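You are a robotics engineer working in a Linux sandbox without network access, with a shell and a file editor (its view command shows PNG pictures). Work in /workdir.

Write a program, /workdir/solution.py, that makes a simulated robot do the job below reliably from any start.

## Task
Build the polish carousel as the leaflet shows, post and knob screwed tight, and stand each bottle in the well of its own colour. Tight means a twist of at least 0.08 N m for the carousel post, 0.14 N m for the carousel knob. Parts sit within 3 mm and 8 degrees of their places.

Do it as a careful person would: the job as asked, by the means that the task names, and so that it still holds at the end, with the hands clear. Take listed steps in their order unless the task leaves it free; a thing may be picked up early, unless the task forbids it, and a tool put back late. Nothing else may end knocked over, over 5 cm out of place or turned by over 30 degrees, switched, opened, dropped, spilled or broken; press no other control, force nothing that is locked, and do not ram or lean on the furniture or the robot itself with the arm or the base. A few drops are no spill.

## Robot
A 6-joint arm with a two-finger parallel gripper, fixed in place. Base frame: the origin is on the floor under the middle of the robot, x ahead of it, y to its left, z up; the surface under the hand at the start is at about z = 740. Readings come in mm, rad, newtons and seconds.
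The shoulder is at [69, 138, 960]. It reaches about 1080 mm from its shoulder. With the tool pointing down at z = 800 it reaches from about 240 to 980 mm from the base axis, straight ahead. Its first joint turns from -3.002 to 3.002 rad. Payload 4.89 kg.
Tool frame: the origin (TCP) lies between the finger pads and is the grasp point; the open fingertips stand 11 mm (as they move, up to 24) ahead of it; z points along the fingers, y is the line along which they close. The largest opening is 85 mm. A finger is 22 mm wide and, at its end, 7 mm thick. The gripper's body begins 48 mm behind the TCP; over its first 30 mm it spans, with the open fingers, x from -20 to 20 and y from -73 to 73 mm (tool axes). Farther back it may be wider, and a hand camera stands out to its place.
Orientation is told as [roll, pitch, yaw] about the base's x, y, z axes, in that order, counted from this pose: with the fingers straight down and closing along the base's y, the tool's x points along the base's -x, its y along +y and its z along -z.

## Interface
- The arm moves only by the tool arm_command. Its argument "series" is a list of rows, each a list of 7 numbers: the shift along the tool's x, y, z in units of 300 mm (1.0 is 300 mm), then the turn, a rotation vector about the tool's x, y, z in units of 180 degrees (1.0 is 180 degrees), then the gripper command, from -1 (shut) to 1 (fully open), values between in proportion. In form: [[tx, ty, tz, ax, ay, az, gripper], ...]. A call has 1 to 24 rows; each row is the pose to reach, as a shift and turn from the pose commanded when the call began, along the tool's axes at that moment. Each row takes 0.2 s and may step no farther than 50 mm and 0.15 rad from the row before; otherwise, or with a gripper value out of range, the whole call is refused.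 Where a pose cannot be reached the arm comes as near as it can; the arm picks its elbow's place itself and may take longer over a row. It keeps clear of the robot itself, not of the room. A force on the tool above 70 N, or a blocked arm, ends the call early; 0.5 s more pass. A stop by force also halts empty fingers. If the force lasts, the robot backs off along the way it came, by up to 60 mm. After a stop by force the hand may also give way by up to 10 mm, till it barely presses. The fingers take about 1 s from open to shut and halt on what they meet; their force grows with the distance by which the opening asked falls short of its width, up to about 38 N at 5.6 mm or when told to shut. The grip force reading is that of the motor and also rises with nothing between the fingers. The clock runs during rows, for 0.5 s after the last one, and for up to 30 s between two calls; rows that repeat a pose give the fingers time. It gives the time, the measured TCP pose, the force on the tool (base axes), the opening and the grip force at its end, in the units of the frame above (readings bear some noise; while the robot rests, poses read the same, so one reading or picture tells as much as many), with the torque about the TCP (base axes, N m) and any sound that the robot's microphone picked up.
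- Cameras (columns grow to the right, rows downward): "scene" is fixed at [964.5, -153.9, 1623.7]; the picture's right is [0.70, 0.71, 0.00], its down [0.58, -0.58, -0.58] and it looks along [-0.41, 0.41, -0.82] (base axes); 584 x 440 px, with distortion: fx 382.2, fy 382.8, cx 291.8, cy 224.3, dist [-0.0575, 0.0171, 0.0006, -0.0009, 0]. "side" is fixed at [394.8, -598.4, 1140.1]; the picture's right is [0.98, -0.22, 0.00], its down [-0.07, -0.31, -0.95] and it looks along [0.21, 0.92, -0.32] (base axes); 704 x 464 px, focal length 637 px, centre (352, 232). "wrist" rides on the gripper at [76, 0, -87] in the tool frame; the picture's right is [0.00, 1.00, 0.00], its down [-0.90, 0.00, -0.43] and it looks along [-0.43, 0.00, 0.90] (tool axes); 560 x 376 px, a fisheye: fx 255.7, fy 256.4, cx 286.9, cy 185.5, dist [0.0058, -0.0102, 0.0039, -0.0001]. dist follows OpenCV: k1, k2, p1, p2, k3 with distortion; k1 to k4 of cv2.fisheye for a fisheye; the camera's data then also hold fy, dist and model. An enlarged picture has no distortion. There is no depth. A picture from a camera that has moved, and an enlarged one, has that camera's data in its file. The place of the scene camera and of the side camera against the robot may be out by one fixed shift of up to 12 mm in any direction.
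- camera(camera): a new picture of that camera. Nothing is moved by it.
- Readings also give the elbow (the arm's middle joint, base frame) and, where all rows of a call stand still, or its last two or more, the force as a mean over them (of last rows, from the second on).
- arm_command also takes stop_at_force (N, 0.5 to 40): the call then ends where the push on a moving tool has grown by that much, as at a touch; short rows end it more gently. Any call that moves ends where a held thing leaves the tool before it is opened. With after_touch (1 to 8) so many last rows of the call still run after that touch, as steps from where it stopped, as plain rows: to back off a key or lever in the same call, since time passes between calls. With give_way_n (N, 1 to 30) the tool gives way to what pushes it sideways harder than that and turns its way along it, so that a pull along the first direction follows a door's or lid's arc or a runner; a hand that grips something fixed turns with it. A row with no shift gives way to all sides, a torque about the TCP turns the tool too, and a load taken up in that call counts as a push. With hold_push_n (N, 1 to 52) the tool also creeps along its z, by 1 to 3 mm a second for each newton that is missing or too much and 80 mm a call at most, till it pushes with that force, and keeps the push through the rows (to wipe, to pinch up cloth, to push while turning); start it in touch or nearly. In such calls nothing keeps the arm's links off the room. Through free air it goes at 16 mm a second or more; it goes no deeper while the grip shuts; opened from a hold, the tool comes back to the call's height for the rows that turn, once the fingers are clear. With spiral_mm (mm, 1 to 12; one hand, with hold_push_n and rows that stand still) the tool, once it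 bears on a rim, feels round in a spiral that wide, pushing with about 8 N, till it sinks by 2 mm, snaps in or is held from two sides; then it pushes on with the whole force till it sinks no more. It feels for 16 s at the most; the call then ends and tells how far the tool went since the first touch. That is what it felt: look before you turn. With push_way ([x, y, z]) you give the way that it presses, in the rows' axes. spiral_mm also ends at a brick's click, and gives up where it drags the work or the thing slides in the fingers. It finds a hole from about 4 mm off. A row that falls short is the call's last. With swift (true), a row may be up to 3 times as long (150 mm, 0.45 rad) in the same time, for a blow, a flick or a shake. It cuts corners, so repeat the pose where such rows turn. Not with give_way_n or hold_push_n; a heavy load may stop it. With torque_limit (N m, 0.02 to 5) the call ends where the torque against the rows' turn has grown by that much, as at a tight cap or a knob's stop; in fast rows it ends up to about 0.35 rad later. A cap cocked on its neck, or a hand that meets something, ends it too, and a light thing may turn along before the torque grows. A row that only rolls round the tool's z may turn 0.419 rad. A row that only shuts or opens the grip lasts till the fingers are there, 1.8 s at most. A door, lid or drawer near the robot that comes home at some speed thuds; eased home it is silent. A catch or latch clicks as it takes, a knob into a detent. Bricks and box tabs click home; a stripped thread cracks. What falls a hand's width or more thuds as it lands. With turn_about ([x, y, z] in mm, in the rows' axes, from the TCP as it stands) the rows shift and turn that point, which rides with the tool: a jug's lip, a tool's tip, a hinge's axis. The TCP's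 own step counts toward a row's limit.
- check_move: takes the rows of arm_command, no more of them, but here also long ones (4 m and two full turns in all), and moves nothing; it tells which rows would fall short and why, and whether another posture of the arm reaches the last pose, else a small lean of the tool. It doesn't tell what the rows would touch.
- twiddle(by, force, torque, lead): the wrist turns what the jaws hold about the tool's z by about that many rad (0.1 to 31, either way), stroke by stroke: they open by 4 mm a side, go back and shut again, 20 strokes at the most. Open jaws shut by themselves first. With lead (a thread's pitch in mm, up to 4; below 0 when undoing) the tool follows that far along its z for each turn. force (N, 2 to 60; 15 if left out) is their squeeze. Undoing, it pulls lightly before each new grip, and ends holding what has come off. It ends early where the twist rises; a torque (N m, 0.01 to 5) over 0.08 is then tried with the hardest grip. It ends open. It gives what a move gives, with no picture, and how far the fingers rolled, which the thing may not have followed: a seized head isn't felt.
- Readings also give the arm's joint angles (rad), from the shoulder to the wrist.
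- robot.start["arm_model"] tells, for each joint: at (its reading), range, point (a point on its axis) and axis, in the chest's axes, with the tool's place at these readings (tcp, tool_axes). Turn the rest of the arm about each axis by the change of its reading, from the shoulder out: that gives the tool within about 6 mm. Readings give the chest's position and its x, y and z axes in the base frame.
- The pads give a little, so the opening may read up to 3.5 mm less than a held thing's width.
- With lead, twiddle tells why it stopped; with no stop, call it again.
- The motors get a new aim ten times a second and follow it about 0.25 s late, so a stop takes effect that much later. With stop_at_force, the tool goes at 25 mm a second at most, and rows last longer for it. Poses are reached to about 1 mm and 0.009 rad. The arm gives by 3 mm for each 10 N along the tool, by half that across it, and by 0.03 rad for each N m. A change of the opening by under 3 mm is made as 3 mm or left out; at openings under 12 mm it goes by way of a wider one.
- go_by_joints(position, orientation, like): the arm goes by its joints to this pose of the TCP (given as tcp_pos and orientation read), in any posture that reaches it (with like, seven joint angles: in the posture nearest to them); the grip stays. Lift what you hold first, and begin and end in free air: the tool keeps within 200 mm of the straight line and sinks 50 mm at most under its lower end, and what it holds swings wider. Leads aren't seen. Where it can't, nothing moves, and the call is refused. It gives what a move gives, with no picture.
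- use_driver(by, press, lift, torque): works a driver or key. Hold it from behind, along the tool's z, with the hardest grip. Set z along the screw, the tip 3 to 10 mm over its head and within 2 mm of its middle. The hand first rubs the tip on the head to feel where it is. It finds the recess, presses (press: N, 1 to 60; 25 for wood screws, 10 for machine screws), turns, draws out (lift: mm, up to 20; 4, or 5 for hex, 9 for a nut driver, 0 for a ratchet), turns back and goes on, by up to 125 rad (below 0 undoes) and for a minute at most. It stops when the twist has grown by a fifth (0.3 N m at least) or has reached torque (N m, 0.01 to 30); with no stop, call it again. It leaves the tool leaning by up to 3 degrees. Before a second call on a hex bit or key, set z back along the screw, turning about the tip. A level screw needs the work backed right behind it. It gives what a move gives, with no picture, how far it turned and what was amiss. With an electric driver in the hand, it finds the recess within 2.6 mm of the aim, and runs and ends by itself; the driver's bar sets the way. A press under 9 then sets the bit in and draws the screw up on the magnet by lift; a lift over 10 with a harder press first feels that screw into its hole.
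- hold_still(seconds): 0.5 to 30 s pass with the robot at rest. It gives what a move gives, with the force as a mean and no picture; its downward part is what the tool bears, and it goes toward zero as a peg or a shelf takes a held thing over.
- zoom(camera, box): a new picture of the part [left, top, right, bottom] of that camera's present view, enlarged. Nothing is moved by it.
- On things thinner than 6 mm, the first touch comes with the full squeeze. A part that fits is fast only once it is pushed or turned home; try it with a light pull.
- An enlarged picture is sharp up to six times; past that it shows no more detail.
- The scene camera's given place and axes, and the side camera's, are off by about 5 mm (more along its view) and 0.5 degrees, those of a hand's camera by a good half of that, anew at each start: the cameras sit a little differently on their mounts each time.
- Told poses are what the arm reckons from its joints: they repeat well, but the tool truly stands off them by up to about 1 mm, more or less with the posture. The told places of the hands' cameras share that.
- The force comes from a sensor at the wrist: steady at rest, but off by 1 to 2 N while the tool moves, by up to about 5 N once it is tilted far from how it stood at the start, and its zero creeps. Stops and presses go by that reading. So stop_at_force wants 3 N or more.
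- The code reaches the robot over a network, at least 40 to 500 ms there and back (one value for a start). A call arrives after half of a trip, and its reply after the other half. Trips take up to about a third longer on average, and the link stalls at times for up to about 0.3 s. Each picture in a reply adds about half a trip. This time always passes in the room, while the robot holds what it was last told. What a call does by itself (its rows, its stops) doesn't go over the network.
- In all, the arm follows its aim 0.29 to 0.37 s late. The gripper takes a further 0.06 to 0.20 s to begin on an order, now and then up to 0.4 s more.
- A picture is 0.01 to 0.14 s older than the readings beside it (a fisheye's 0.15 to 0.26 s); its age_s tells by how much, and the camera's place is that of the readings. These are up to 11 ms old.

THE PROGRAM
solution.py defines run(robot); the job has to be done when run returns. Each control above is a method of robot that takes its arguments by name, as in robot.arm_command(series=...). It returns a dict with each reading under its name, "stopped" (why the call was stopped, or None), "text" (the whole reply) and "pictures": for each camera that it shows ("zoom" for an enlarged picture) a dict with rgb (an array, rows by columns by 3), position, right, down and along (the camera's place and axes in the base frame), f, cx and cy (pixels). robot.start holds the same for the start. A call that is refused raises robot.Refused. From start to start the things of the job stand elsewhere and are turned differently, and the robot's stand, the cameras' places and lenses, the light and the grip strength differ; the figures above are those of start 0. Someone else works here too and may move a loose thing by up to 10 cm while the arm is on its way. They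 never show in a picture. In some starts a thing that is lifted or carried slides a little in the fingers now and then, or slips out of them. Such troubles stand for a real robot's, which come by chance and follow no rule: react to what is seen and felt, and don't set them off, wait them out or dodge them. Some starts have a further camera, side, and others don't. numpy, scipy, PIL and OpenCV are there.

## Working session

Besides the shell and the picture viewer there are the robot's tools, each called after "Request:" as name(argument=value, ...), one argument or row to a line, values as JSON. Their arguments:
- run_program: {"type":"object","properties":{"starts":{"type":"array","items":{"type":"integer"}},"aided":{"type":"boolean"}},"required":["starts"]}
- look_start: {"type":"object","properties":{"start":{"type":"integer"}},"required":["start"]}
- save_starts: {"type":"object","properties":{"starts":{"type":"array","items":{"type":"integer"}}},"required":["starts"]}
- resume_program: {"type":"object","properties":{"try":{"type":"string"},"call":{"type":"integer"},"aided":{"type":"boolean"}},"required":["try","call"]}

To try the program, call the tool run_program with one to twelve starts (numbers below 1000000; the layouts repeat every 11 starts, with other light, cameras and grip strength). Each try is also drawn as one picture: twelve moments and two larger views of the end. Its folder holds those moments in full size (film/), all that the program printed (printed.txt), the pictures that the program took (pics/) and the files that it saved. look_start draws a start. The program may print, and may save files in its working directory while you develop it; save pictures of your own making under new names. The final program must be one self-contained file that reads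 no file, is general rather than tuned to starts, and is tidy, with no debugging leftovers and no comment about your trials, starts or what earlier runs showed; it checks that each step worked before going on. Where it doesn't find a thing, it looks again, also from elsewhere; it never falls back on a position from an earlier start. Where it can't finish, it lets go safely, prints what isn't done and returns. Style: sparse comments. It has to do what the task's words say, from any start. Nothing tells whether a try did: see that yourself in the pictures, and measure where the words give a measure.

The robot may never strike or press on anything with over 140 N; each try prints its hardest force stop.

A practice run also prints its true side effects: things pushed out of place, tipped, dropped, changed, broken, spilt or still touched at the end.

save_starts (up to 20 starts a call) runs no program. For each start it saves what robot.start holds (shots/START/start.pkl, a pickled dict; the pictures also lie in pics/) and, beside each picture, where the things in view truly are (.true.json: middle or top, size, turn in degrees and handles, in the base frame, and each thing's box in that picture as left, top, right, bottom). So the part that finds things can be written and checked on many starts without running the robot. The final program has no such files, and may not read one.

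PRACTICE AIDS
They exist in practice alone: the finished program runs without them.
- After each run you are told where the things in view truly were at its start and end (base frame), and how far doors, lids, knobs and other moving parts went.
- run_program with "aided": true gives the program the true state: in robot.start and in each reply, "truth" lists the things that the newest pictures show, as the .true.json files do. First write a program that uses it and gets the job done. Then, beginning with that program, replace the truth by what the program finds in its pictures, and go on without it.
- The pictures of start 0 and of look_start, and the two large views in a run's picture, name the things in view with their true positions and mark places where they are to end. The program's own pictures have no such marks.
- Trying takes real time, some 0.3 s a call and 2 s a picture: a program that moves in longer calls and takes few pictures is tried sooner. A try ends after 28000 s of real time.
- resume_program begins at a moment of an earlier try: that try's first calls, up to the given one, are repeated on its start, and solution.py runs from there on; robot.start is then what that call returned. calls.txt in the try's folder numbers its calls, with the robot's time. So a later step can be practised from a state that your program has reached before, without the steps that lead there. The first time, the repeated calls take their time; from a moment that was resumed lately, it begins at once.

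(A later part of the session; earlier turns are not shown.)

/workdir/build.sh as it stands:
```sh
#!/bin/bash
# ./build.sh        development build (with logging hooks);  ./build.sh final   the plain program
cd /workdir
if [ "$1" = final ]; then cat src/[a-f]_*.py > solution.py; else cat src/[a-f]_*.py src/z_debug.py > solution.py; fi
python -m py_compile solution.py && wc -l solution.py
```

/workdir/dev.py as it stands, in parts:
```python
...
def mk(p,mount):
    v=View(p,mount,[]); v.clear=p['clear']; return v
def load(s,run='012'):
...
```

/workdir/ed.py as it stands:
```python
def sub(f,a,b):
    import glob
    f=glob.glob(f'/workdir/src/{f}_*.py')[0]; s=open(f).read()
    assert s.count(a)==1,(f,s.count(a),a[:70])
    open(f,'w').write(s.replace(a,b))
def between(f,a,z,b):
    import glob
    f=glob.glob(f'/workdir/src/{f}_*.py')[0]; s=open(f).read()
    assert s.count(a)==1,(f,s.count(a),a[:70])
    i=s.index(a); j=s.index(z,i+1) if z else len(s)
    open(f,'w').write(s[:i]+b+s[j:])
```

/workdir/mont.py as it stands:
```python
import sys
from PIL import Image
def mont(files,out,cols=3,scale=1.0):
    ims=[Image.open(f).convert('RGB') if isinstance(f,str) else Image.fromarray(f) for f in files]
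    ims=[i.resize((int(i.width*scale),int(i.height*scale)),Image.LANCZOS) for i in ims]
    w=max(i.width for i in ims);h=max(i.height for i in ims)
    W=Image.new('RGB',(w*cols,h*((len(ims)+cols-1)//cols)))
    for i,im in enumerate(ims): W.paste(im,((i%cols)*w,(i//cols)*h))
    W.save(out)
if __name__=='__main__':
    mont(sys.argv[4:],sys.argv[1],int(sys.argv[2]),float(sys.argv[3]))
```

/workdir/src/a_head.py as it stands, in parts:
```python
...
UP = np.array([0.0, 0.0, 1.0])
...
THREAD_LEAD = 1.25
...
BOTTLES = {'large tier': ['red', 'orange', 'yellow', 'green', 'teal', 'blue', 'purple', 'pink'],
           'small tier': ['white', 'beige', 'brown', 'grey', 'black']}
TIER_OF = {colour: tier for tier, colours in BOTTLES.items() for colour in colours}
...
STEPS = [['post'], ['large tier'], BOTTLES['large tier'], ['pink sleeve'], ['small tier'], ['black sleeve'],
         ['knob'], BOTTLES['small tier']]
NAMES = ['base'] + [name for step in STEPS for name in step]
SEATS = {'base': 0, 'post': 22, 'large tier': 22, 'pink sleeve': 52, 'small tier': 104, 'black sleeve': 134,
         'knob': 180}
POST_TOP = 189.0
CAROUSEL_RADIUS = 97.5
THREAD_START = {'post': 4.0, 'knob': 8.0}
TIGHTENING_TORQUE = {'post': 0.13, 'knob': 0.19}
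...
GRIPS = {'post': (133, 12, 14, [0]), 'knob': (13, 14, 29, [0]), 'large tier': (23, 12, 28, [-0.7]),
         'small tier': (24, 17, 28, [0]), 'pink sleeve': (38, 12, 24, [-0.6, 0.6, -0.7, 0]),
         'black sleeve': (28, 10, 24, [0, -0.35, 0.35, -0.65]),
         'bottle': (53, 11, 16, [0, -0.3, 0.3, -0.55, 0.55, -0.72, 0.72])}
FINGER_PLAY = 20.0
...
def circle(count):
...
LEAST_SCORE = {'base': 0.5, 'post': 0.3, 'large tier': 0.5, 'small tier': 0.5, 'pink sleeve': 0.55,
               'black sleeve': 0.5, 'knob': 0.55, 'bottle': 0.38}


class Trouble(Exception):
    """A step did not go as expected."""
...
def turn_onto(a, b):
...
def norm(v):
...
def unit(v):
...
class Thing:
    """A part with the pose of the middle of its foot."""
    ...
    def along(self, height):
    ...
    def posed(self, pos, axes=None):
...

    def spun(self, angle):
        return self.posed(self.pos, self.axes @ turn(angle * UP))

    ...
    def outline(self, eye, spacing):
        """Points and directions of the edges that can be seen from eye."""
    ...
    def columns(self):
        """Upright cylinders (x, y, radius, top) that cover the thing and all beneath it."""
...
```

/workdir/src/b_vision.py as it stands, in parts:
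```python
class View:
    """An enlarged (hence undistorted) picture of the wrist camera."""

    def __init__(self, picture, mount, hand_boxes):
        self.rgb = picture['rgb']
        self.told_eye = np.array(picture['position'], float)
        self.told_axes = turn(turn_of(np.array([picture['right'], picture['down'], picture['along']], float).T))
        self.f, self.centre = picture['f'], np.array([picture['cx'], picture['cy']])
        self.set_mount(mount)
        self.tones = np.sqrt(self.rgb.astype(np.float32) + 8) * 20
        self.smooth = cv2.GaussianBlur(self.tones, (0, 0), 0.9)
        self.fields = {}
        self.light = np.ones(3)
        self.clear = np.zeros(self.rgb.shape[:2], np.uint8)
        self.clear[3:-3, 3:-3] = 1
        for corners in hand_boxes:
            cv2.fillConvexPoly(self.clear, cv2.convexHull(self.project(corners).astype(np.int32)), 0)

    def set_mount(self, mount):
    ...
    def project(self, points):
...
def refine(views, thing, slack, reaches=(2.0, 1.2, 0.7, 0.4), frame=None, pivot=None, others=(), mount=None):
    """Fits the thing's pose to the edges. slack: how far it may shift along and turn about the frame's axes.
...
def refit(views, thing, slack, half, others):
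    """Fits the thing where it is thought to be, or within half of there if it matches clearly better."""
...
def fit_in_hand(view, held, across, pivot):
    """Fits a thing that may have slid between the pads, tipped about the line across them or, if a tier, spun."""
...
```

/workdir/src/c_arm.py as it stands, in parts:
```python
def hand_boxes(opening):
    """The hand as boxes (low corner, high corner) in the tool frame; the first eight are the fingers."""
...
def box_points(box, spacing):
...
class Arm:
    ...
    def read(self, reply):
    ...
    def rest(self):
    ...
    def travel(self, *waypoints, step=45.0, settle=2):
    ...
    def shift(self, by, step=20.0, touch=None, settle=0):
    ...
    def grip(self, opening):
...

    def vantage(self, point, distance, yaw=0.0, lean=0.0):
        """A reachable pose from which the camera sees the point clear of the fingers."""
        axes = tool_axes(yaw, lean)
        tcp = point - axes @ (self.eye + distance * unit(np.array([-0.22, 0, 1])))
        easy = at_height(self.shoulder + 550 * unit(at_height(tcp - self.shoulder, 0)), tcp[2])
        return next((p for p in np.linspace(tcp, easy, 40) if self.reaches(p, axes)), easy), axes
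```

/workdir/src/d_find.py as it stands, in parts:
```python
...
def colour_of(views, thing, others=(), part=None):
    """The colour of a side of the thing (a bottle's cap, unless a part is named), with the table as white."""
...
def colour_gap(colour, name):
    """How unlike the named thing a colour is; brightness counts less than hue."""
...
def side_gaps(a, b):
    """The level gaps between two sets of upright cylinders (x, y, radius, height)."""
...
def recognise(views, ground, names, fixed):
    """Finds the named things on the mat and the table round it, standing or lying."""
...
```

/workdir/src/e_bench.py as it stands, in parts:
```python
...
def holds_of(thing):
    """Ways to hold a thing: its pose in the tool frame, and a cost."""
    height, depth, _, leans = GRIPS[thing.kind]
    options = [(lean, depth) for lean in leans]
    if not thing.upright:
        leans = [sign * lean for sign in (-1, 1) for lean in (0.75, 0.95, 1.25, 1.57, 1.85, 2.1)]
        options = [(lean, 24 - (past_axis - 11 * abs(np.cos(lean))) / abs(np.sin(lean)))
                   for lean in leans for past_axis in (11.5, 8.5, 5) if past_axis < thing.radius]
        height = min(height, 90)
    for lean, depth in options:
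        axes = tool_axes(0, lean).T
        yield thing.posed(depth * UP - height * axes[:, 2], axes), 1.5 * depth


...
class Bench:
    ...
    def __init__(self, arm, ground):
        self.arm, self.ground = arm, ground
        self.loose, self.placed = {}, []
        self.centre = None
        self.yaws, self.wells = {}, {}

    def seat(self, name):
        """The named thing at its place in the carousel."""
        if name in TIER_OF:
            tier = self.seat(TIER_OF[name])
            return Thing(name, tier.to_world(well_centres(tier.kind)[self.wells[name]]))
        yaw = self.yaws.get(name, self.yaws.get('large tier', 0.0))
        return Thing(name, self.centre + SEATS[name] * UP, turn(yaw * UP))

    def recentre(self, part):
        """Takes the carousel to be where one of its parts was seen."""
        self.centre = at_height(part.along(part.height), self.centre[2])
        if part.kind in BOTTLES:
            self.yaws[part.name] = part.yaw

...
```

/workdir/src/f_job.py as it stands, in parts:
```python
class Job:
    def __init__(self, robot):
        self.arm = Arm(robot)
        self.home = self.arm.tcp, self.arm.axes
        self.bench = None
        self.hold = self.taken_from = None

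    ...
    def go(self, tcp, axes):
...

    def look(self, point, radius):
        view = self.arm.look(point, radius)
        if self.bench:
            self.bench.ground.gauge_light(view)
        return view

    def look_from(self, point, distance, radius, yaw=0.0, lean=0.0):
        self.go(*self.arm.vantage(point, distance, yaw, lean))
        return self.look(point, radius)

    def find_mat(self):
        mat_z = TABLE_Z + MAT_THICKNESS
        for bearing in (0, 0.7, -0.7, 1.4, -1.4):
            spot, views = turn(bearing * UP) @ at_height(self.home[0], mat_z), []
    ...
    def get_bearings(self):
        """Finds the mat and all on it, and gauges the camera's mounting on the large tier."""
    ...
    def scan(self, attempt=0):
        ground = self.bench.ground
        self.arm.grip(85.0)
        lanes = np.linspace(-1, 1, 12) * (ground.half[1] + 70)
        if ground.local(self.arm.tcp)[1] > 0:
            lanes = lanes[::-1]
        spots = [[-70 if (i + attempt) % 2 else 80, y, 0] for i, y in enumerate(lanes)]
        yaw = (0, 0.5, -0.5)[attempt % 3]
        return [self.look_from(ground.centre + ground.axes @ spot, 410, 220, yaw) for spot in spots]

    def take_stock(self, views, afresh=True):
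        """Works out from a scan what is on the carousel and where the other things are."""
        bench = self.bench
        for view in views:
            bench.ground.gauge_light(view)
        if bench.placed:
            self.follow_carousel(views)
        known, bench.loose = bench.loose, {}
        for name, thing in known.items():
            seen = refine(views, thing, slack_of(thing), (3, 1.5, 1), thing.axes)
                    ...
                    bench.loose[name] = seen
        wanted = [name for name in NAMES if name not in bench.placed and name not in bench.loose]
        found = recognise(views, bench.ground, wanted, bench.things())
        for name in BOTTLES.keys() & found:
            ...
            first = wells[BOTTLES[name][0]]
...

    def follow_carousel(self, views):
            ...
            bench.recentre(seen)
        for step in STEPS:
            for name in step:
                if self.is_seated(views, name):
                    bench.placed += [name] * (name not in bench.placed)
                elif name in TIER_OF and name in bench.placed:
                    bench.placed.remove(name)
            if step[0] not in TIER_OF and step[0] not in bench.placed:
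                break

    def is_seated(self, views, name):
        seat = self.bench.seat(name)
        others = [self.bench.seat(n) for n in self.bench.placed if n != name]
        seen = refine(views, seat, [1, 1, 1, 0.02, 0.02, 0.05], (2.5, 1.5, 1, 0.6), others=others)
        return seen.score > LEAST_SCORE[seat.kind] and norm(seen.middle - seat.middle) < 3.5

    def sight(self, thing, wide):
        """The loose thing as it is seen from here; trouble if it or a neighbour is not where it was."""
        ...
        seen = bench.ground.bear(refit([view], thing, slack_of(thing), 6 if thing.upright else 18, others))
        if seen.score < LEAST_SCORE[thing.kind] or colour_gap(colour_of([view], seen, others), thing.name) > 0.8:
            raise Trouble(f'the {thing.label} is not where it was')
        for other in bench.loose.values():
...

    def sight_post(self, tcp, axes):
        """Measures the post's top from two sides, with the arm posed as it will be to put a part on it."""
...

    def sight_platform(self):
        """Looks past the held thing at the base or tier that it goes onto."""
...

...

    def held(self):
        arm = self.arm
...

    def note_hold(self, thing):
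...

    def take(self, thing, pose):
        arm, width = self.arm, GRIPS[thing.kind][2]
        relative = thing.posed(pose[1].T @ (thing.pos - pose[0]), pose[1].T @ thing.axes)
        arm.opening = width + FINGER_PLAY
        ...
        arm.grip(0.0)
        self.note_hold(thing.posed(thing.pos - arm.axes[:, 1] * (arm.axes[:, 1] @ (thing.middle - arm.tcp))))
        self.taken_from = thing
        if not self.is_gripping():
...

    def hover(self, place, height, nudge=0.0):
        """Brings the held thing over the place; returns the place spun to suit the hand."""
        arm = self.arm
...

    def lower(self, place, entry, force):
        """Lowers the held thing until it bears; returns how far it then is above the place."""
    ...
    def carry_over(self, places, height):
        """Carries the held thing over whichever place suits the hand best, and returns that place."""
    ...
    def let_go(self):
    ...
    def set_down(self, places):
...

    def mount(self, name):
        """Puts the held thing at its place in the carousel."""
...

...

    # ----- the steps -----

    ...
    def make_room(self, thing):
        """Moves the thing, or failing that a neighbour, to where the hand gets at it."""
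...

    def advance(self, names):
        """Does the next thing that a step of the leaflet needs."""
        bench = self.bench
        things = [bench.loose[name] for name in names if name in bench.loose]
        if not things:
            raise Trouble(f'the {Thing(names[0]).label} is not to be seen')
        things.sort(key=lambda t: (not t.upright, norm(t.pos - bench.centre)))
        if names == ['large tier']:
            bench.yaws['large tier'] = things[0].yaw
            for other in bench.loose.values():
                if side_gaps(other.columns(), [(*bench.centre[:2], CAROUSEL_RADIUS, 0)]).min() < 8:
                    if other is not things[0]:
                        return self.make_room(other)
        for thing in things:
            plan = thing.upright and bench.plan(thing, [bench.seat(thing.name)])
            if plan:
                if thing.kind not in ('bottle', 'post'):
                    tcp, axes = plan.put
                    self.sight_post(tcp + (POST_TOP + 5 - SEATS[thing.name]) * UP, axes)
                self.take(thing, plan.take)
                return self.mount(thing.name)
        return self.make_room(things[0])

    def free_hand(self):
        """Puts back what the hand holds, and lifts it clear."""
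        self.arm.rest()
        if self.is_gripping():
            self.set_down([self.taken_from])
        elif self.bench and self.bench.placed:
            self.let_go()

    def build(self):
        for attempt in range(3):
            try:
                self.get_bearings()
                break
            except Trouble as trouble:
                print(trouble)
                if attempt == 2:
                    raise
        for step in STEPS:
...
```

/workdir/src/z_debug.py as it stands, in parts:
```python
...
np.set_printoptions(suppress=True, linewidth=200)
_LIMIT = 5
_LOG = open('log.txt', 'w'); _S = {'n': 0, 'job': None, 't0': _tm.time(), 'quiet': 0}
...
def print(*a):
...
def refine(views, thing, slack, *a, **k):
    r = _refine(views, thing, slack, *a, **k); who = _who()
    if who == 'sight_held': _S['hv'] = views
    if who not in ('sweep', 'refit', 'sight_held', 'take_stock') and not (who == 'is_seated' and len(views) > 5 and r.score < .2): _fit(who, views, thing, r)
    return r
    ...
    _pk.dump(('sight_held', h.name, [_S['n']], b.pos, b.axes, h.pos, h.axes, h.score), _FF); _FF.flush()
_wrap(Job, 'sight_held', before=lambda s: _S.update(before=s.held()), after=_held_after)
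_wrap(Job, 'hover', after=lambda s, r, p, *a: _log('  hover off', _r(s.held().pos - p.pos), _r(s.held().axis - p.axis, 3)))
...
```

```bash
cd /workdir && python - <<'E'
from ed import *
# --- vision
sub('b',"def __init__(self, picture, mount, hand_boxes):","def __init__(self, picture, mount):")
sub('b',"""        for corners in hand_boxes:
            cv2.fillConvexPoly(self.clear, cv2.convexHull(self.project(corners).astype(np.int32)), 0)
""","""
    def blank(self, points):
        cv2.fillConvexPoly(self.clear, cv2.convexHull(self.project(points).astype(np.int32)), 0)
""")
between('c','    def look(self','    def vantage','''    def look(self, points, radius):
        """An enlarged picture of balls round the points, as far as the camera sees them."""
        q = ((np.atleast_2d(points) - self.tcp) @ self.axes - self.eye) @ self.eye_axes
        size, centre = np.array(self.lens['rgb'].shape[1::-1]), np.array([self.lens['cx'], self.lens['cy']])
        low, high = -centre / self.lens['f'], (size - centre) / self.lens['f']
        spread = np.arcsin(np.minimum(radius / norm(q), 0.7))[:, None]
        middle = np.clip(np.arctan2(q[:, :2], q[:, 2:]), low + 0.1, high - 0.1)
        corners = np.tan(np.clip([(middle - spread).min(0), (middle + spread).max(0)], low, high))
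        corners = unit(corners) * np.arctan(norm(corners))[:, None] * self.lens['f'] + centre
        reply = self.robot.zoom(camera='wrist', box=corners.astype(int).ravel().tolist())
        view = View(reply['pictures']['zoom'], self.mount)
        for box in hand_boxes(self.width)[:10] + [[-0.3], [0.3]]:
            view.blank(box_points(box, 999) @ self.axes.T + self.tcp)
        return view

''')
sub('a',"""               'black sleeve': 0.5, 'knob': 0.55, 'bottle': 0.38}
""","""               'black sleeve': 0.5, 'knob': 0.55, 'bottle': 0.38}
LEAST_SCORE_AT_PLACE = {kind: min(score, 0.4 if kind in BOTTLES else 0.33) for kind, score in LEAST_SCORE.items()}
""")
sub('a',"""    def spun(self, angle):""","""    def within(self, origin, axes):
        return self.posed(axes.T @ (self.pos - origin), axes.T @ self.axes)

    def spun(self, angle):""")
# --- bench
sub('e',"axes), 1.5 * depth","axes), 1.5 * depth + 12 * (lean > 0)")
sub('e',"        self.yaws, self.wells = {}, {}\n","        self.yaws, self.wells = {}, {}\n        self.thread_left = dict(THREAD_START)\n")
sub('e',"self.centre + SEATS[name] * UP, turn","self.centre + (SEATS[name] + self.thread_left.get(name, 0)) * UP, turn")
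sub('e',"""    def recentre(self""","""    def undone(self, names):
        return [name for name in names if name not in self.placed or name in self.thread_left]

    def recentre(self""")
# --- job
sub('f',"self.hold = self.taken_from = None","self.hold = self.first_hold = self.taken_from = None")
sub('f',"""        self.go(*self.arm.vantage(point, distance, yaw, lean))
        return self.look(point, radius)
""","""        self.go(*self.arm.vantage(point, distance, yaw, lean))
        view = self.look(point, radius)
        if self.hold:
            view.blank(self.held().outline(view.eye, 2)[0] + 3 * circle(4)[:, None])
        return view
""")
sub('b',"cv2.convexHull(self.project(points).astype(np.int32))","cv2.convexHull(self.project(points.reshape(-1, 3)).astype(np.int32))")
sub('f',"        self.arm.grip(85.0)\n        lanes","        if not self.hold:\n            self.arm.grip(85.0)\n        lanes")
sub('f',"""        wanted = [name for name in NAMES if name not in bench.placed and name not in bench.loose]
        found = recognise(views, bench.ground, wanted, bench.things())""","""        found = recognise(views, bench.ground, self.missing(), bench.things())""")
sub('f',"""    def take_stock(self""","""    def missing(self):
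        return [name for name in NAMES if name not in (*self.bench.placed, *self.bench.loose, self.hold and self.hold.name)]

    def take_stock(self""")
between('f','    def is_seated','    def sight(','''    def is_seated(self, views, name):
        seat = self.bench.seat(name)
        others = [self.bench.seat(n) for n in self.bench.placed if n != name]
        seen = refine(views, seat, [1, 1, 1, 0.02, 0.02, 0.05], (3.5, 2.5, 1.5, 1, 0.6), others=others)
        return seen.score > LEAST_SCORE_AT_PLACE[seat.kind] and norm(seen.middle - seat.middle) < 3.5

''')
sub('f',"""        if seen.score < LEAST_SCORE[thing.kind] or colour_gap(colour_of([view], seen, others), thing.name) > 0.8:
""","""        colour = colour_of([view], seen, others)
        if seen.score < LEAST_SCORE_AT_PLACE[thing.kind] or colour_gap(colour, thing.name) > 0.8:
""")
between('f','    def sight_post','    def sight_platform','''    def sight_top(self, name, tcp, axes):
        """Measures the top of post or knob from two sides, with the arm posed as it will be to work there."""
        bench, views = self.bench, []
        part = bench.seat(name)
        self.arm.grip(70.0)
        for side in (-40, 40):
            self.go(tcp + side * axes[:, 1], axes)
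            views.append(self.look(part.along(part.height - 12), 30))
        seen = refit(views, part, [3, 3, 1, 0.003, 0.003, 0], 6, bench.things(but=name))
        if seen.score < LEAST_SCORE_AT_PLACE[name]:
            raise Trouble(f'the {name} is not where it was')
        bench.recentre(seen)

''')
between('f','    def held(self','    def take(self','''    def held(self, hold=None):
        arm, hold = self.arm, hold or self.hold
        return hold.posed(arm.tcp + arm.axes @ hold.pos, arm.axes @ hold.axes)

    def is_gripping(self):
        return self.hold is not None and abs(self.arm.width - GRIPS[self.hold.kind][2]) < 5.5

    def sight_held(self):
        """Measures how the thing sits in the fingers now."""
        arm, held = self.arm, self.held(self.first_hold)
        if not self.is_gripping():
            raise Trouble(f'the {held.label} is not in the fingers')
        view = self.look([held.pos, held.along(held.height)], held.radius + 12)
        seen = fit_in_hand(view, held, arm.axes[:, 1], arm.tcp + 14 * arm.axes[:, 2])
        if seen.score > 0.3:
            self.hold = seen.within(arm.tcp, arm.axes)

''')
sub('f',"relative = thing.posed(pose[1].T @ (thing.pos - pose[0]), pose[1].T @ thing.axes)","relative = thing.within(*pose)")
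sub('f',"""        self.note_hold(thing.posed(thing.pos - arm.axes[:, 1] * (arm.axes[:, 1] @ (thing.middle - arm.tcp))))
""","""        centred = thing.posed(thing.pos - arm.axes[:, 1] * (arm.axes[:, 1] @ (thing.middle - arm.tcp)))
        self.hold = self.first_hold = centred.within(arm.tcp, arm.axes)
""")
sub('f','Brings the held thing over the place; returns the place spun to suit the hand.','Brings the held thing exactly over the place.')
between('f','    def mount(self','    # ----- the steps','''    def insert(self, seat, rim):
        """Feels the held thing past the rim, which is so far above its seat, and down to the seat."""
        on_post = seat.kind not in ('bottle', *THREAD_START)
        force, mouth = (10, 25) if on_post else (4, 2.5)
        for nudge in [0.0, 0.0, *(1.6 * circle(6)[[0, 3, 1, 4, 2, 5]])]:
            self.hover(seat, rim + 8, nudge)
            left = self.lower(seat, rim, force)
            if seat.name in THREAD_START:
                if abs(left) < 3:
                    return
            elif left < rim - mouth:
                if left > 2.5:
                    self.arm.shift(2 * UP)
                    left = self.lower(seat, rim, 1.7 * force)
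                if left < 7:
                    return
            self.arm.shift((seat.pos[2] + rim + 12 - self.held().pos[2]) * UP, 6, settle=2)
            self.sight_held()
        raise Trouble(f'the {seat.label} does not go into its place')

    def mount(self):
        """Puts the held thing at its place in the carousel."""
        bench, name = self.bench, self.hold.name
        rim = {'bottle': 12, 'post': 6, 'knob': 1}.get(self.hold.kind) or POST_TOP - SEATS[name]
        self.carry_over([bench.seat(name)], rim + 20)
        self.sight_held()
        self.sight_platform()
        seat = bench.seat(name)
        self.insert(seat, rim)
        if name in THREAD_START and self.arm.axes[2, 2] < -0.995:
            self.hold = None
            bench.placed.append(name)
            return self.screw(name)
        self.let_go()
        if not self.is_seated([self.look(*seat.head)], name):
            raise Trouble(f'the {seat.label} is not to be seen at its place')
        bench.placed.append(name)

    def screw(self, name):
        """Turns the part between the fingers down its thread until it bears the full twist."""
        arm, bench = self.arm, self.bench
        for _ in range(7):
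            reply = arm.robot.twiddle(by=13, force=20, torque=TIGHTENING_TORQUE[name], lead=THREAD_LEAD)
            arm.rest()
            arm.opening = arm.width
            sunk = reply['fingers rolled'] * THREAD_LEAD / (2 * np.pi)
            bench.thread_left[name] = max(bench.thread_left[name] - sunk, 0)
            seat = bench.seat(name)
            view = self.look(seat.along(seat.height - 12), 30)
            part = refit([view], seat, [2, 2, 0.3, 0, 0, 0], 4.5, bench.things(but=name))
            if part.score < LEAST_SCORE_AT_PLACE[name]:
                raise Trouble(f'the {name} is not to be seen on its thread')
            bench.recentre(part)
            if 'torque asked for' in (reply['stopped'] or ''):
                del bench.thread_left[name]
                return self.let_go()
            arm.travel((part.along(sum(GRIPS[name][:2])), turn_onto(arm.axes[:, 2], -UP) @ arm.axes), step=5)
        raise Trouble(f'the {name} does not come tight')

    def tighten(self, name):
        """Goes back to a part that sits loose on its thread."""
        arm, bench = self.arm, self.bench
        plan = bench.plan(bench.seat(name), [bench.seat(name)])
        if not plan:
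            raise Trouble(f'the hand does not get at the {name}')
        tcp, axes = plan.take
        self.sight_top(name, tcp + 60 * UP, axes)
        tcp = bench.seat(name).along(sum(GRIPS[name][:2]))
        arm.opening = GRIPS[name][2] + FINGER_PLAY
        self.go(tcp + 60 * UP, axes)
        if arm.shift(tcp - arm.aim, 4.5, touch=6, settle=2):
            raise Trouble(f'the hand met something on its way to the {name}')
        self.screw(name)

''')
between('f','    def advance(self',None,'''    def advance(self, names):
        """Does the next thing that a step of the leaflet needs."""
        bench = self.bench
        if self.hold:
            return self.mount()
        if names[0] in bench.placed:
            return self.tighten(names[0])
        things = [bench.loose[name] for name in names if name in bench.loose]
        if not things:
            raise Trouble(f'the {Thing(names[0]).label} is not to be seen')
        things.sort(key=lambda t: (not t.upright, norm(t.pos - bench.centre)))
        if names == ['large tier']:
            bench.yaws['large tier'] = things[0].yaw
            for other in bench.loose.values():
                if side_gaps(other.columns(), [(*bench.centre[:2], CAROUSEL_RADIUS, 0)]).min() < 8:
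                    if other is not things[0]:
                        return self.make_room(other)
        for thing in things:
            plan = (thing.upright or thing.kind == 'post') and bench.plan(thing, [bench.seat(thing.name)])
            if plan:
                if thing.kind not in ('bottle', 'post'):
                    tcp, axes = plan.put
                    self.sight_top('post', tcp + (POST_TOP + 5 - SEATS[thing.name]) * UP, axes)
                self.take(thing, plan.take)
                return self.mount()
        return self.make_room(things[0])

    def free_hand(self, keep=None):
        """Puts back what the hand holds, unless it is to be kept, and lifts the hand clear."""
        self.arm.rest()
        if not self.is_gripping():
            self.let_go()
        elif self.hold.name != keep:
            self.set_down([self.taken_from])

    def recover(self, count):
        """Finds out how things stand. The post stays in the hand meanwhile, as it topples easily."""
        self.free_hand(keep='post')
        for attempt in range(count, count + 2):
            self.take_stock(self.scan(attempt), afresh=attempt % 3 == 2)
            if not self.missing():
                break

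    def inspect(self):
        middle = self.bench.centre + POST_TOP / 2 * UP
        self.arm.grip(85.0)
        self.follow_carousel([self.look_from(middle, 330, 140, yaw) for yaw in (2.0, 0.0, -2.0)])

    def build(self):
        for attempt in range(3):
            try:
                self.get_bearings()
                break
            except Trouble as trouble:
                print(trouble)
                if attempt == 2:
                    raise
        bench, unsure, setbacks, fewest = self.bench, bool(self.missing()), 0, len(NAMES)
        for _ in range(5 * len(NAMES)):
            try:
                if unsure:
                    self.recover(max(setbacks - 1, 0))
                    unsure = False
                if bench.undone(NAMES):
                    self.advance(next(filter(None, map(bench.undone, STEPS))))
                if not bench.undone(NAMES):
                    self.inspect()
                if not bench.undone(NAMES):
                    return
            except Trouble as trouble:
                print(trouble)
                unsure, setbacks = True, setbacks + 1
                if setbacks > 6:
                    raise
            if len(bench.undone(NAMES)) < fewest:
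                fewest, setbacks = len(bench.undone(NAMES)), 0
        raise Trouble('no headway')


def run(robot):
    job = Job(robot)
    try:
        job.build()
        print('the carousel is built, post and knob are tight, and all bottles stand in their wells')
    except (Trouble, robot.Refused) as trouble:
        undone = job.bench.undone(NAMES[1:]) if job.bench else NAMES[1:]
        print(f'stopped: {trouble}; not done: {", ".join(Thing(name).label for name in undone)}')
    try:
        if job.bench and job.bench.placed:
            job.free_hand()
        job.go(*job.home)
    except (Trouble, robot.Refused) as trouble:
        print(f'the hand could not withdraw: {trouble}')
''')
sub('z',"""    if who == 'sight_held': _S['hv'] = views
    if who not in ('sweep', 'refit', 'sight_held', 'take_stock')""","""    if who not in ('sweep', 'refit', 'fit_in_hand', 'take_stock')""")
sub('z',"_LIMIT = 5","_LIMIT = 7")
sub('z',"_S.update(before=s.held())","_S.update(before=s.held(s.first_hold))")
s=open('dev.py').read().replace('View(p,mount,[])','View(p,mount)'); open('dev.py','w').write(s)
E
./build.sh; cat runs/017_start*/log.txt | grep "is_seated" | sed -E 's/.*is_seated ([a-z]+( [a-z]+)?) v \[([0-9, ]+)\] ([-0-9.]+).*/\1|\3|\4/' | awk -F'|' '{k=($2 ~ /,/)?"scan":"one"; a[k" "$1]=a[k" "$1]" "$3} END{for(k in a) print k":"a[k]}' | sort | tr '\n' ';'
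```

```text
1459 solution.py
one beige: 0.77 0.87;one black sleeve: 0.83 0.78;one black: 0.73 0.72;one blue: 0.72 0.73 -0.04;one brown: 0.73 0.78;one green: 0.81 0.79 0.75;one grey: 0.7 0.72;one large tier: 0.51 0.9 0.89;one orange: 0.82 0.81 0.87;one pink sleeve: 0.77 0.76;one pink: 0.79 0.82 0.8;one post: 0.74 0.8 0.79;one purple: 0.79 0.78 0.78;one red: 0.8 0.8 0.77;one small tier: 0.82 0.82;one teal: 0.75 0.82 0.79;one white: 0.73 0.76;one yellow: 0.81 0.77 0.78;scan beige: 0.52 0.56;scan black sleeve: 0.46 0.61 0.76 0.5 0.42;scan black: 0.55;scan blue: 0.53 0.56 0.52 0.51 0.58;scan brown: 0.22 0.21 0.5;scan green: 0.54 0.47 0.46 0.57 0.52 0.57 0.56 0.53 0.57;scan grey: 0.24;scan knob: 0.62 0.68 0.7 0.61 0.65;scan large tier: 0.74 0.75 0.75 0.78 0.76 0.82 0.78 0.78 0.79;scan orange: 0.59 0.55 0.61 0.59 0.62 0.65 0.64 0.69 0.66;scan pink sleeve: 0.24;scan pink: 0.66 0.61 0.67 0.65 0.66 0.66 0.64 0.67 0.67;scan post: 0.67 0.71 0.66 0.71;scan purple: 0.62 0.58 0.6 0.69 0.64 0.59 0.63 0.65 0.61;scan red: 0.61 0.6 0.58 0.67 0.66 0.68 0.63 0.65 0.66;scan small tier: 0.77 0.76 0.71 0.79 0.79;scan teal: 0.52 0.6 0.44 0.58 0.52 0.51 0.55 0.57;scan white: 0.21 0.29 0.24 0.25;scan yellow: 0.61 0.64 0.58 0.61 0.6 0.66 0.67 0.64;
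```

```bash
cd /workdir && python - <<'E'
from ed import *
between('f','''        for step in STEPS:
            for name in step:
                if self.is_seated''','    def is_seated','''        for step in STEPS:
            for name in step:
                if name in self.missing() and self.is_seated(views, name, LEAST_SCORE):
                    bench.placed.append(name)
                elif name in TIER_OF and name in bench.placed and not self.is_seated(views, name):
                    bench.placed.remove(name)
            if step[0] not in TIER_OF and step[0] not in bench.placed:
                break

''')
sub('f',"def is_seated(self, views, name):","def is_seated(self, views, name, least=LEAST_SCORE_AT_PLACE):")
sub('f',"return seen.score > LEAST_SCORE_AT_PLACE[seat.kind] and","return seen.score > least[seat.kind] and")
sub('a',"0.4 if kind in BOTTLES else 0.33","0.4 if kind in BOTTLES else 0.35")
E
./build.sh
```

```text
1459 solution.py
```

Request:
run_program(
  starts=[34,37,38,39,40,41],
)

```text
start 34: the program ran to its end; ended at 1717 s after 741 calls; force stops 0; side effects: none; picture: runs/018_start34/film.png
truly, at the start (base frame, mm): red lacquer middle [394.0, 369.0, 780.0], turned -70.0 degrees; orange lacquer middle [586.0, 640.0, 780.0], turned -62.0 degrees; yellow lacquer middle [587.0, 880.0, 774.0], turned 118.0 degrees; green lacquer middle [434.0, 733.0, 780.0], turned 68.0 degrees; teal lacquer middle [365.0, 772.0, 780.0], turned -13.0 degrees; blue lacquer middle [469.0, 876.0, 754.0], turned 0.0 degrees; purple lacquer middle [322.0, 606.0, 780.0], turned -109.0 degrees; pink lacquer middle [374.0, 712.0, 780.0], turned -154.0 degrees; large tier middle [512.0, 178.0, 761.0], turned -90.0 degrees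; white lacquer middle [548.0, 796.0, 780.0], turned -118.0 degrees; beige lacquer middle [425.0, 551.0, 780.0], turned -42.0 degrees; brown lacquer middle [474.0, 630.0, 780.0], turned -84.0 degrees; grey lacquer middle [345.0, 881.0, 774.0], turned -4.0 degrees; black lacquer middle [572.0, 548.0, 780.0], turned -91.0 degrees; small tier middle [321.0, 175.0, 761.0], turned -162.0 degrees; pink sleeve middle [339.0, 461.0, 772.0], turned -179.0 degrees
truly, at the end (base frame, mm): red lacquer middle [438.0, 441.0, 807.0], turned -61.0 degrees; orange lacquer middle [459.0, 386.0, 807.0], turned -23.0 degrees; yellow lacquer middle [514.0, 363.0, 807.0], turned 159.0 degrees; green lacquer middle [571.0, 384.0, 807.0], turned 26.0 degrees; teal lacquer middle [593.0, 439.0, 807.0], turned -43.0 degrees; blue lacquer middle [570.0, 495.0, 807.0], turned 80.0 degrees; purple lacquer middle [516.0, 518.0, 807.0], turned -109.0 degrees; pink lacquer middle [460.0, 496.0, 807.0], turned -134.0 degrees; large tier middle [515.0, 440.0, 783.0], turned -90.0 degrees; white lacquer middle [476.0, 440.0, 889.0], turned -167.0 degrees; beige lacquer middle [503.0, 402.0, 889.0], turned -56.0 degrees; brown lacquer middle [548.0, 417.0, 889.0], turned 128.0 degrees; grey lacquer middle [547.0, 463.0, 889.0], turned 125.0 degrees; black lacquer middle [503.0, 479.0, 889.0], turned -60.0 degrees; small tier middle [515.0, 440.0, 865.0], turned -90.0 degrees; pink sleeve middle [515.0, 440.0, 824.0], turned -179.0 degrees
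1073: stopped in row 5: the held thing left the tool; the commanded pose is now the measured one
1280: the arm fell short of its pose
1381: the arm fell short of its pose
1534: stopped in row 5: the held thing left the tool; the commanded pose is now the measured one
1606: stopped in row 4: the held thing left the tool; the commanded pose is now the measured one
1707: the carousel is built, post and knob are tight, and all bottles stand in their wells

start 37: the program ran to its end; ended at 1184 s after 491 calls; force stops 0; side effects: none; picture: runs/018_start37/film.png
truly, at the start (base frame, mm): red lacquer middle [597.0, 477.0, 780.0], turned -115.0 degrees; orange lacquer middle [715.0, 456.0, 780.0], turned 12.0 degrees; yellow lacquer middle [503.0, 756.0, 774.0], turned -53.0 degrees; green lacquer middle [625.0, 611.0, 780.0], turned -17.0 degrees; teal lacquer middle [422.0, 775.0, 754.0], turned 8.0 degrees; blue lacquer middle [564.0, 775.0, 774.0], turned -117.0 degrees; purple lacquer middle [392.0, 304.0, 780.0], turned 125.0 degrees; pink lacquer middle [667.0, 774.0, 774.0], turned 18.0 degrees; large tier middle [612.0, 78.0, 761.0], turned -90.0 degrees; white lacquer middle [675.0, 609.0, 780.0], turned -115.0 degrees; beige lacquer middle [487.0, 460.0, 780.0], turned -80.0 degrees; brown lacquer middle [597.0, 543.0, 780.0], turned -91.0 degrees; grey lacquer middle [429.0, 647.0, 780.0], turned 13.0 degrees; black lacquer middle [660.0, 447.0, 780.0], turned -137.0 degrees; small tier middle [414.0, 79.0, 761.0], turned 1.0 degrees; pink sleeve middle [505.0, 245.0, 772.0], turned 146.0 degrees
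truly, at the end (base frame, mm): red lacquer middle [536.0, 342.0, 807.0], turned -146.0 degrees; orange lacquer middle [559.0, 287.0, 807.0], turned 90.0 degrees; yellow lacquer middle [614.0, 262.0, 807.0], turned -53.0 degrees; green lacquer middle [669.0, 284.0, 807.0], turned -32.0 degrees; teal lacquer middle [693.0, 340.0, 807.0], turned 44.0 degrees; blue lacquer middle [671.0, 394.0, 807.0], turned 124.0 degrees; purple lacquer middle [616.0, 419.0, 807.0], turned 135.0 degrees; pink lacquer middle [561.0, 396.0, 807.0], turned -61.0 degrees; large tier middle [615.0, 340.0, 783.0], turned -91.0 degrees; white lacquer middle [575.0, 341.0, 889.0], turned -155.0 degrees; beige lacquer middle [601.0, 303.0, 889.0], turned -40.0 degrees; brown lacquer middle [646.0, 315.0, 889.0], turned -151.0 degrees; grey lacquer middle [648.0, 363.0, 889.0], turned -178.0 degrees; black lacquer middle [604.0, 378.0, 889.0], turned 133.0 degrees; small tier middle [615.0, 340.0, 865.0], turned -92.0 degrees; pink sleeve middle [615.0, 340.0, 824.0], turned 143.0 degrees
1173: the carousel is built, post and knob are tight, and all bottles stand in their wells

start 38: the program ran to its end; ended at 1128 s after 446 calls; force stops 0; side effects: none; picture: runs/018_start38/film.png
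truly, at the start (base frame, mm): red lacquer middle [497.0, 477.0, 780.0], turned -115.0 degrees; orange lacquer middle [575.0, 543.0, 780.0], turned -78.0 degrees; yellow lacquer middle [486.0, 609.0, 780.0], turned 6.0 degrees; green lacquer middle [327.0, 647.0, 780.0], turned 40.0 degrees; teal lacquer middle [362.0, 757.0, 774.0], turned -66.0 degrees; blue lacquer middle [373.0, 699.0, 780.0], turned 108.0 degrees; purple lacquer middle [419.0, 543.0, 780.0], turned -93.0 degrees; pink lacquer middle [440.0, 753.0, 774.0], turned 179.0 degrees; large tier middle [512.0, 78.0, 761.0], turned -90.0 degrees; white lacquer middle [574.0, 776.0, 774.0], turned -34.0 degrees; beige lacquer middle [388.0, 495.0, 780.0], turned 25.0 degrees; brown lacquer middle [497.0, 543.0, 780.0], turned -91.0 degrees; grey lacquer middle [516.0, 682.0, 780.0], turned 115.0 degrees; black lacquer middle [566.0, 479.0, 780.0], turned -81.0 degrees; small tier middle [314.0, 60.0, 761.0], turned 58.0 degrees; pink sleeve middle [330.0, 358.0, 772.0], turned 26.0 degrees
truly, at the end (base frame, mm): red lacquer middle [437.0, 342.0, 807.0], turned -125.0 degrees; orange lacquer middle [459.0, 286.0, 807.0], turned -40.0 degrees; yellow lacquer middle [515.0, 262.0, 807.0], turned -84.0 degrees; green lacquer middle [570.0, 285.0, 807.0], turned -9.0 degrees; teal lacquer middle [594.0, 340.0, 807.0], turned -96.0 degrees; blue lacquer middle [570.0, 395.0, 807.0], turned 58.0 degrees; purple lacquer middle [515.0, 418.0, 807.0], turned -93.0 degrees; pink lacquer middle [460.0, 397.0, 807.0], turned 139.0 degrees; large tier middle [515.0, 341.0, 783.0], turned -90.0 degrees; white lacquer middle [476.0, 340.0, 889.0], turned -84.0 degrees; beige lacquer middle [503.0, 302.0,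 889.0], turned 54.0 degrees; brown lacquer middle [548.0, 316.0, 889.0], turned -151.0 degrees; grey lacquer middle [548.0, 365.0, 889.0], turned 124.0 degrees; black lacquer middle [503.0, 379.0, 889.0], turned -11.0 degrees; small tier middle [515.0, 340.0, 865.0], turned -90.0 degrees; pink sleeve middle [515.0, 340.0, 824.0], turned 23.0 degrees
594: the arm fell short of its pose
1117: the carousel is built, post and knob are tight, and all bottles stand in their wells

start 39: the program ran to its end; ended at 1712 s after 745 calls; force stops 0; side effects: carousel white is still touched; picture: runs/018_start39/film.png
truly, at the start (base frame, mm): red lacquer middle [448.0, 380.0, 780.0], turned -94.0 degrees; orange lacquer middle [675.0, 493.0, 780.0], turned -78.0 degrees; yellow lacquer middle [573.0, 550.0, 780.0], turned -4.0 degrees; green lacquer middle [444.0, 572.0, 780.0], turned 178.0 degrees; teal lacquer middle [441.0, 625.0, 780.0], turned -67.0 degrees; blue lacquer middle [493.0, 728.0, 774.0], turned 61.0 degrees; purple lacquer middle [458.0, 455.0, 780.0], turned -75.0 degrees; pink lacquer middle [649.0, 683.0, 774.0], turned -24.0 degrees; large tier middle [612.0, 28.0, 761.0], turned -90.0 degrees; white lacquer middle [532.0, 719.0, 755.0], turned -172.0 degrees; beige lacquer middle [561.0, 427.0, 780.0], turned -50.0 degrees; brown lacquer middle [552.0, 480.0, 780.0], turned 99.0 degrees; grey lacquer middle [437.0, 710.0, 774.0], turned 28.0 degrees; black lacquer middle [651.0, 422.0, 780.0], turned 36.0 degrees; small tier middle [446.0, 40.0, 761.0], turned -90.0 degrees; pink sleeve middle [429.0, 315.0, 772.0], turned 1.0 degrees
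truly, at the end (base frame, mm): red lacquer middle [538.0, 291.0, 807.0], turned -85.0 degrees; orange lacquer middle [560.0, 236.0, 807.0], turned -29.0 degrees; yellow lacquer middle [614.0, 213.0, 807.0], turned -83.0 degrees; green lacquer middle [670.0, 235.0, 807.0], turned 128.0 degrees; teal lacquer middle [693.0, 289.0, 807.0], turned -87.0 degrees; blue lacquer middle [672.0, 345.0, 807.0], turned 72.0 degrees; purple lacquer middle [617.0, 368.0, 807.0], turned -74.0 degrees; pink lacquer middle [561.0, 347.0, 807.0], turned -34.0 degrees; large tier middle [615.0, 290.0, 783.0], turned -91.0 degrees; white lacquer middle [476.0, 111.0, 781.0], turned 124.0 degrees; beige lacquer middle [602.0, 252.0, 889.0], turned -60.0 degrees; brown lacquer middle [647.0, 267.0, 889.0], turned 49.0 degrees; grey lacquer middle [648.0, 313.0, 889.0], turned -162.0 degrees; black lacquer middle [604.0, 329.0, 889.0], turned 96.0 degrees; small tier middle [615.0, 290.0, 865.0], turned -91.0 degrees; pink sleeve middle [615.0, 290.0, 824.0], turned 30.0 degrees
1061: the arm fell short of its pose
1171: the arm fell short of its pose
1278: the arm fell short of its pose
1391: the arm fell short of its pose
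1500: the arm fell short of its pose
1600: the arm fell short of its pose
DEV STOP

start 40: the program ran to its end; ended at 1210 s after 480 calls; force stops 0; side effects: none; picture: runs/018_start40/film.png
truly, at the start (base frame, mm): red lacquer middle [597.0, 427.0, 780.0], turned -115.0 degrees; orange lacquer middle [716.0, 490.0, 780.0], turned -61.0 degrees; yellow lacquer middle [427.0, 728.0, 774.0], turned 7.0 degrees; green lacquer middle [431.0, 564.0, 780.0], turned 1.0 degrees; teal lacquer middle [589.0, 711.0, 774.0], turned -178.0 degrees; blue lacquer middle [651.0, 703.0, 774.0], turned 42.0 degrees; purple lacquer middle [545.0, 493.0, 780.0], turned -160.0 degrees; pink lacquer middle [496.0, 619.0, 780.0], turned 71.0 degrees; large tier middle [612.0, 28.0, 761.0], turned -90.0 degrees; white lacquer middle [652.0, 574.0, 780.0], turned 120.0 degrees; beige lacquer middle [504.0, 253.0, 780.0], turned -76.0 degrees; brown lacquer middle [597.0, 493.0, 780.0], turned -91.0 degrees; grey lacquer middle [492.0, 742.0, 774.0], turned 118.0 degrees; black lacquer middle [675.0, 427.0, 780.0], turned -67.0 degrees; small tier middle [440.0, 2.0, 761.0], turned -178.0 degrees; pink sleeve middle [441.0, 298.0, 772.0], turned -120.0 degrees
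truly, at the end (base frame, mm): red lacquer middle [538.0, 291.0, 807.0], turned -136.0 degrees; orange lacquer middle [560.0, 235.0, 807.0], turned 18.0 degrees; yellow lacquer middle [614.0, 212.0, 807.0], turned 7.0 degrees; green lacquer middle [670.0, 233.0, 807.0], turned -39.0 degrees; teal lacquer middle [694.0, 289.0, 807.0], turned 172.0 degrees; blue lacquer middle [672.0, 344.0, 807.0], turned -38.0 degrees; purple lacquer middle [617.0, 367.0, 807.0], turned -150.0 degrees; pink lacquer middle [561.0, 346.0, 807.0], turned 41.0 degrees; large tier middle [615.0, 290.0, 783.0], turned -91.0 degrees; white lacquer middle [575.0, 292.0, 889.0], turned 91.0 degrees; beige lacquer middle [602.0, 253.0, 889.0], turned -16.0 degrees; brown lacquer middle [647.0, 265.0, 889.0], turned -141.0 degrees; grey lacquer middle [648.0, 312.0, 889.0], turned -72.0 degrees; black lacquer middle [604.0, 329.0, 889.0], turned 11.0 degrees; small tier middle [615.0, 290.0, 865.0], turned -92.0 degrees; pink sleeve middle [615.0, 290.0, 824.0], turned -142.0 degrees
754: the hand met something on its way to the knob
1198: the carousel is built, post and knob are tight, and all bottles stand in their wells

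start 41: the program ran to its end; ended at 1014 s after 408 calls; force stops 0; side effects: none; picture: runs/018_start41/film.png
truly, at the start (base frame, mm): red lacquer middle [537.0, 477.0, 780.0], turned 29.0 degrees; orange lacquer middle [768.0, 583.0, 774.0], turned -115.0 degrees; yellow lacquer middle [519.0, 614.0, 780.0], turned -47.0 degrees; green lacquer middle [404.0, 615.0, 780.0], turned 32.0 degrees; teal lacquer middle [461.0, 708.0, 780.0], turned 152.0 degrees; blue lacquer middle [627.0, 743.0, 774.0], turned 37.0 degrees; purple lacquer middle [394.0, 516.0, 780.0], turned -168.0 degrees; pink lacquer middle [475.0, 787.0, 774.0], turned 171.0 degrees; large tier middle [562.0, 78.0, 761.0], turned -90.0 degrees; white lacquer middle [601.0, 616.0, 780.0], turned 97.0 degrees; beige lacquer middle [449.0, 418.0, 780.0], turned -98.0 degrees; brown lacquer middle [347.0, 351.0, 780.0], turned 82.0 degrees; grey lacquer middle [550.0, 762.0, 774.0], turned -11.0 degrees; black lacquer middle [625.0, 477.0, 780.0], turned -67.0 degrees; small tier middle [373.0, 118.0, 761.0], turned 7.0 degrees; pink sleeve middle [390.0, 390.0, 772.0], turned -90.0 degrees
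truly, at the end (base frame, mm): red lacquer middle [488.0, 339.0, 807.0], turned 38.0 degrees; orange lacquer middle [511.0, 284.0, 807.0], turned -83.0 degrees; yellow lacquer middle [566.0, 262.0, 807.0], turned -46.0 degrees; green lacquer middle [621.0, 285.0, 807.0], turned -8.0 degrees; teal lacquer middle [644.0, 340.0, 807.0], turned 132.0 degrees; blue lacquer middle [619.0, 395.0, 807.0], turned -63.0 degrees; purple lacquer middle [565.0, 417.0, 807.0], turned -167.0 degrees; pink lacquer middle [510.0, 395.0, 807.0], turned 131.0 degrees; large tier middle [565.0, 340.0, 783.0], turned -90.0 degrees; white lacquer middle [526.0, 340.0, 889.0], turned 57.0 degrees; beige lacquer middle [553.0, 301.0, 889.0], turned -58.0 degrees; brown lacquer middle [598.0, 316.0, 889.0], turned -158.0 degrees; grey lacquer middle [598.0, 363.0, 889.0], turned 69.0 degrees; black lacquer middle [554.0, 377.0, 889.0], turned -167.0 degrees; small tier middle [565.0, 340.0, 865.0], turned -90.0 degrees; pink sleeve middle [565.0, 340.0, 824.0], turned -90.0 degrees
1004: the carousel is built, post and knob are tight, and all bottles stand in their wells
```

```bash
cd /workdir; for s in 34 38 39; do grep -B4 -m2 "fell short" runs/018_start$s/log.txt | cut -c1-170; echo; done; grep -B4 -A1 "met something" runs/018_start40/log.txt | cut -c1-170; grep "knob" runs/018_start40/log.txt | grep -v STOCK | cut -c1-150 | tail -12; grep -n -i "short\|reach" runs/018_start39/calls.txt | head -3 | cut -c1-400; awk 'NR>=462 && NR<=470' runs/018_start39/calls.txt | cut -c1-250
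```

```text
[  1265 r 1382]   fit sight brown v [163] 0.78 pos [489.8 223.  758.9] moved [ 0.6 -0.4  0.1] axis [ 0.371 -0.929]
[  1267 r 1383] took brown width 15.7 hold [42.7  0.  56.1] [-0.81  -0.001 -0.587]
[  1276 r 1393]   held v 164 0.73 slid [1.  0.4 0.7] tipped [-0.004 -0.001  0.006] w 15.7 Fz 2.2
[  1278 r 1395]   hover off [-0.1  0.4 20.4] [-0.004 -0.005 -0.   ]
[  1280 r 1397] PRINT the arm fell short of its pose
--
[  1366 r 1476]   fit sight brown v [181] 0.78 pos [490.4 223.3 758.5] moved [0.5 0.  0.2] axis [ 0.357 -0.934]
[  1368 r 1477] took brown width 15.1 hold [42.4 -0.  56.4] [-0.813  0.001 -0.582]
[  1376 r 1487]   held v 182 0.76 slid [ 1.5 -0.   1.1] tipped [-0.001 -0.002  0.001] w 14.8 Fz 1.8
[  1376 r 1487]   hover off [-0.   0.5 22.9] [ 0. -0. -0.]
[  1381 r 1492] PRINT the arm fell short of its pose

[   570 r  654]   fit is_seated pink sleeve v [80] 0.76 pos [514.7 340.7 796.3] moved [-0.4 -0.1 -0.5]
[   570 r  654] PLAN small tier (79.5, 'lean 0.00 yaw -1.77', 'lean 0.00 yaw 1.91')
[   580 r  662]   fit sight_top post v [81, 82] 0.75 pos [514.8 340.5 766.7] moved [-0.3 -0.3 -0.2]
[   589 r  668]   fit sight small tier v [83] 0.89 pos [313.5  60.3 745. ] moved [-0.5 -0.6  0.2] yaw -31.7
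[   594 r  672] PRINT the arm fell short of its pose

[  1044 r 1094]   fit sight white v [135] 0.78 pos [605.9  -3.1 759.3] moved [ 0.1  0.3 -0.1] axis [-0.052  0.999]
[  1046 r 1096] took white width 15.6 hold [42.7 -0.3 56.5] [-0.802  0.009 -0.597]
[  1056 r 1107]   held v 136 0.63 slid [1.5 0.5 1.1] tipped [-0.004 -0.     0.005] w 15.6 Fz 1.7
[  1057 r 1109]   hover off [-0.2 -0.  19.8] [ 0.001 -0.004 -0.   ]
[  1061 r 1113] PRINT the arm fell short of its pose
--
[  1154 r 1206]   fit sight white v [153] 0.8 pos [604.7  -3.6 758.9] moved [ 0.   0.3 -0.3] axis [-0.05   0.999]
[  1157 r 1209] took white width 15.6 hold [42.  -0.6 56.8] [-0.8    0.017 -0.599]
[  1167 r 1222]   held v 154 0.65 slid [ 1.3 -0.3  1. ] tipped [ 0.003 -0.002 -0.004] w 15.6 Fz 1.2
[  1169 r 1223]   hover off [ 0.3 -0.3 19.8] [-0.003  0.007 -0.   ]
[  1171 r 1226] PRINT the arm fell short of its pose

[   736 r  750]   fit is_seated black sleeve v [102] 0.79 pos [614.6 290.  877.2] moved [-0.   0.1 -0.6] axis [0.005 0.002]
[   736 r  750] PLAN knob (35.1, 'lean 0.00 yaw 0.52', 'lean 0.00 yaw 0.33')
[   744 r  757]   fit sight_top post v [103, 104] 0.82 pos [614.5 289.8 765.1] moved [-0.1 -0.1 -0.7]
[   748 r  761]   fit sight knob v [105] 0.67 pos [423.4 373.7 743.8] moved [-0.7  0.1  0. ]
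[   754 r  765] PRINT the hand met something on its way to the knob
[   802 r  807]   fit follow_carousel large tier v [116, 117] 0.76 pos [614.5 289.5 766.1] moved [ 0.  -0.3  0.4] yaw 179.1
[   283 r  307] took knob width 29.6 hold [-0.4 -0.  26.9] [-0.002  0.002 -1.   ]
[   736 r  750] PLAN knob (35.1, 'lean 0.00 yaw 0.52', 'lean 0.00 yaw 0.33')
[   748 r  761]   fit sight knob v [105] 0.67 pos [423.4 373.7 743.8] moved [-0.7  0.1  0. ]
[   754 r  765] PRINT the hand met something on its way to the knob
[   802 r  810] PLAN knob (35.1, 'lean 0.00 yaw 0.52', 'lean 0.00 yaw 0.33')
[   820 r  824]   fit sight knob v [120] 0.67 pos [423.4 373.6 743.8] moved [-0.2 -0.6  0. ]
[   825 r  830]   fit sight knob v [121] 0.71 pos [423.5 374.  743.6] moved [ 0.1  0.4 -0.1]
[   828 r  834] took knob width 29.3 hold [-0.8  0.  27.9] [ 0.003 -0.002 -1.   ]
[   892 r  903]   fit screw knob v [124] 0.52 pos [613.8 290.  929.2] moved [-0.7 -0.  -0. ]
[   946 r  968]   fit screw knob v [125] 0.54 pos [614.1 290.2 926.6] moved [0.3 0.2 0. ]
[  1008 r 1036]   fit screw knob v [126] 0.47 pos [614.1 289.8 924.3] moved [ 0.  -0.4  0. ]
[  1198 r 1238] PRINT the carousel is built, post and knob are tight, and all bottles stand in their wells
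462 1134.2 s arm_command
463 1134.3 s zoom
464 1138.5 s arm_command
465 1138.6 s zoom
466 1147.4 s arm_command
467 1148.7 s arm_command
468 1148.8 s zoom
469 1150.5 s arm_command
470 1153.8 s arm_command
```

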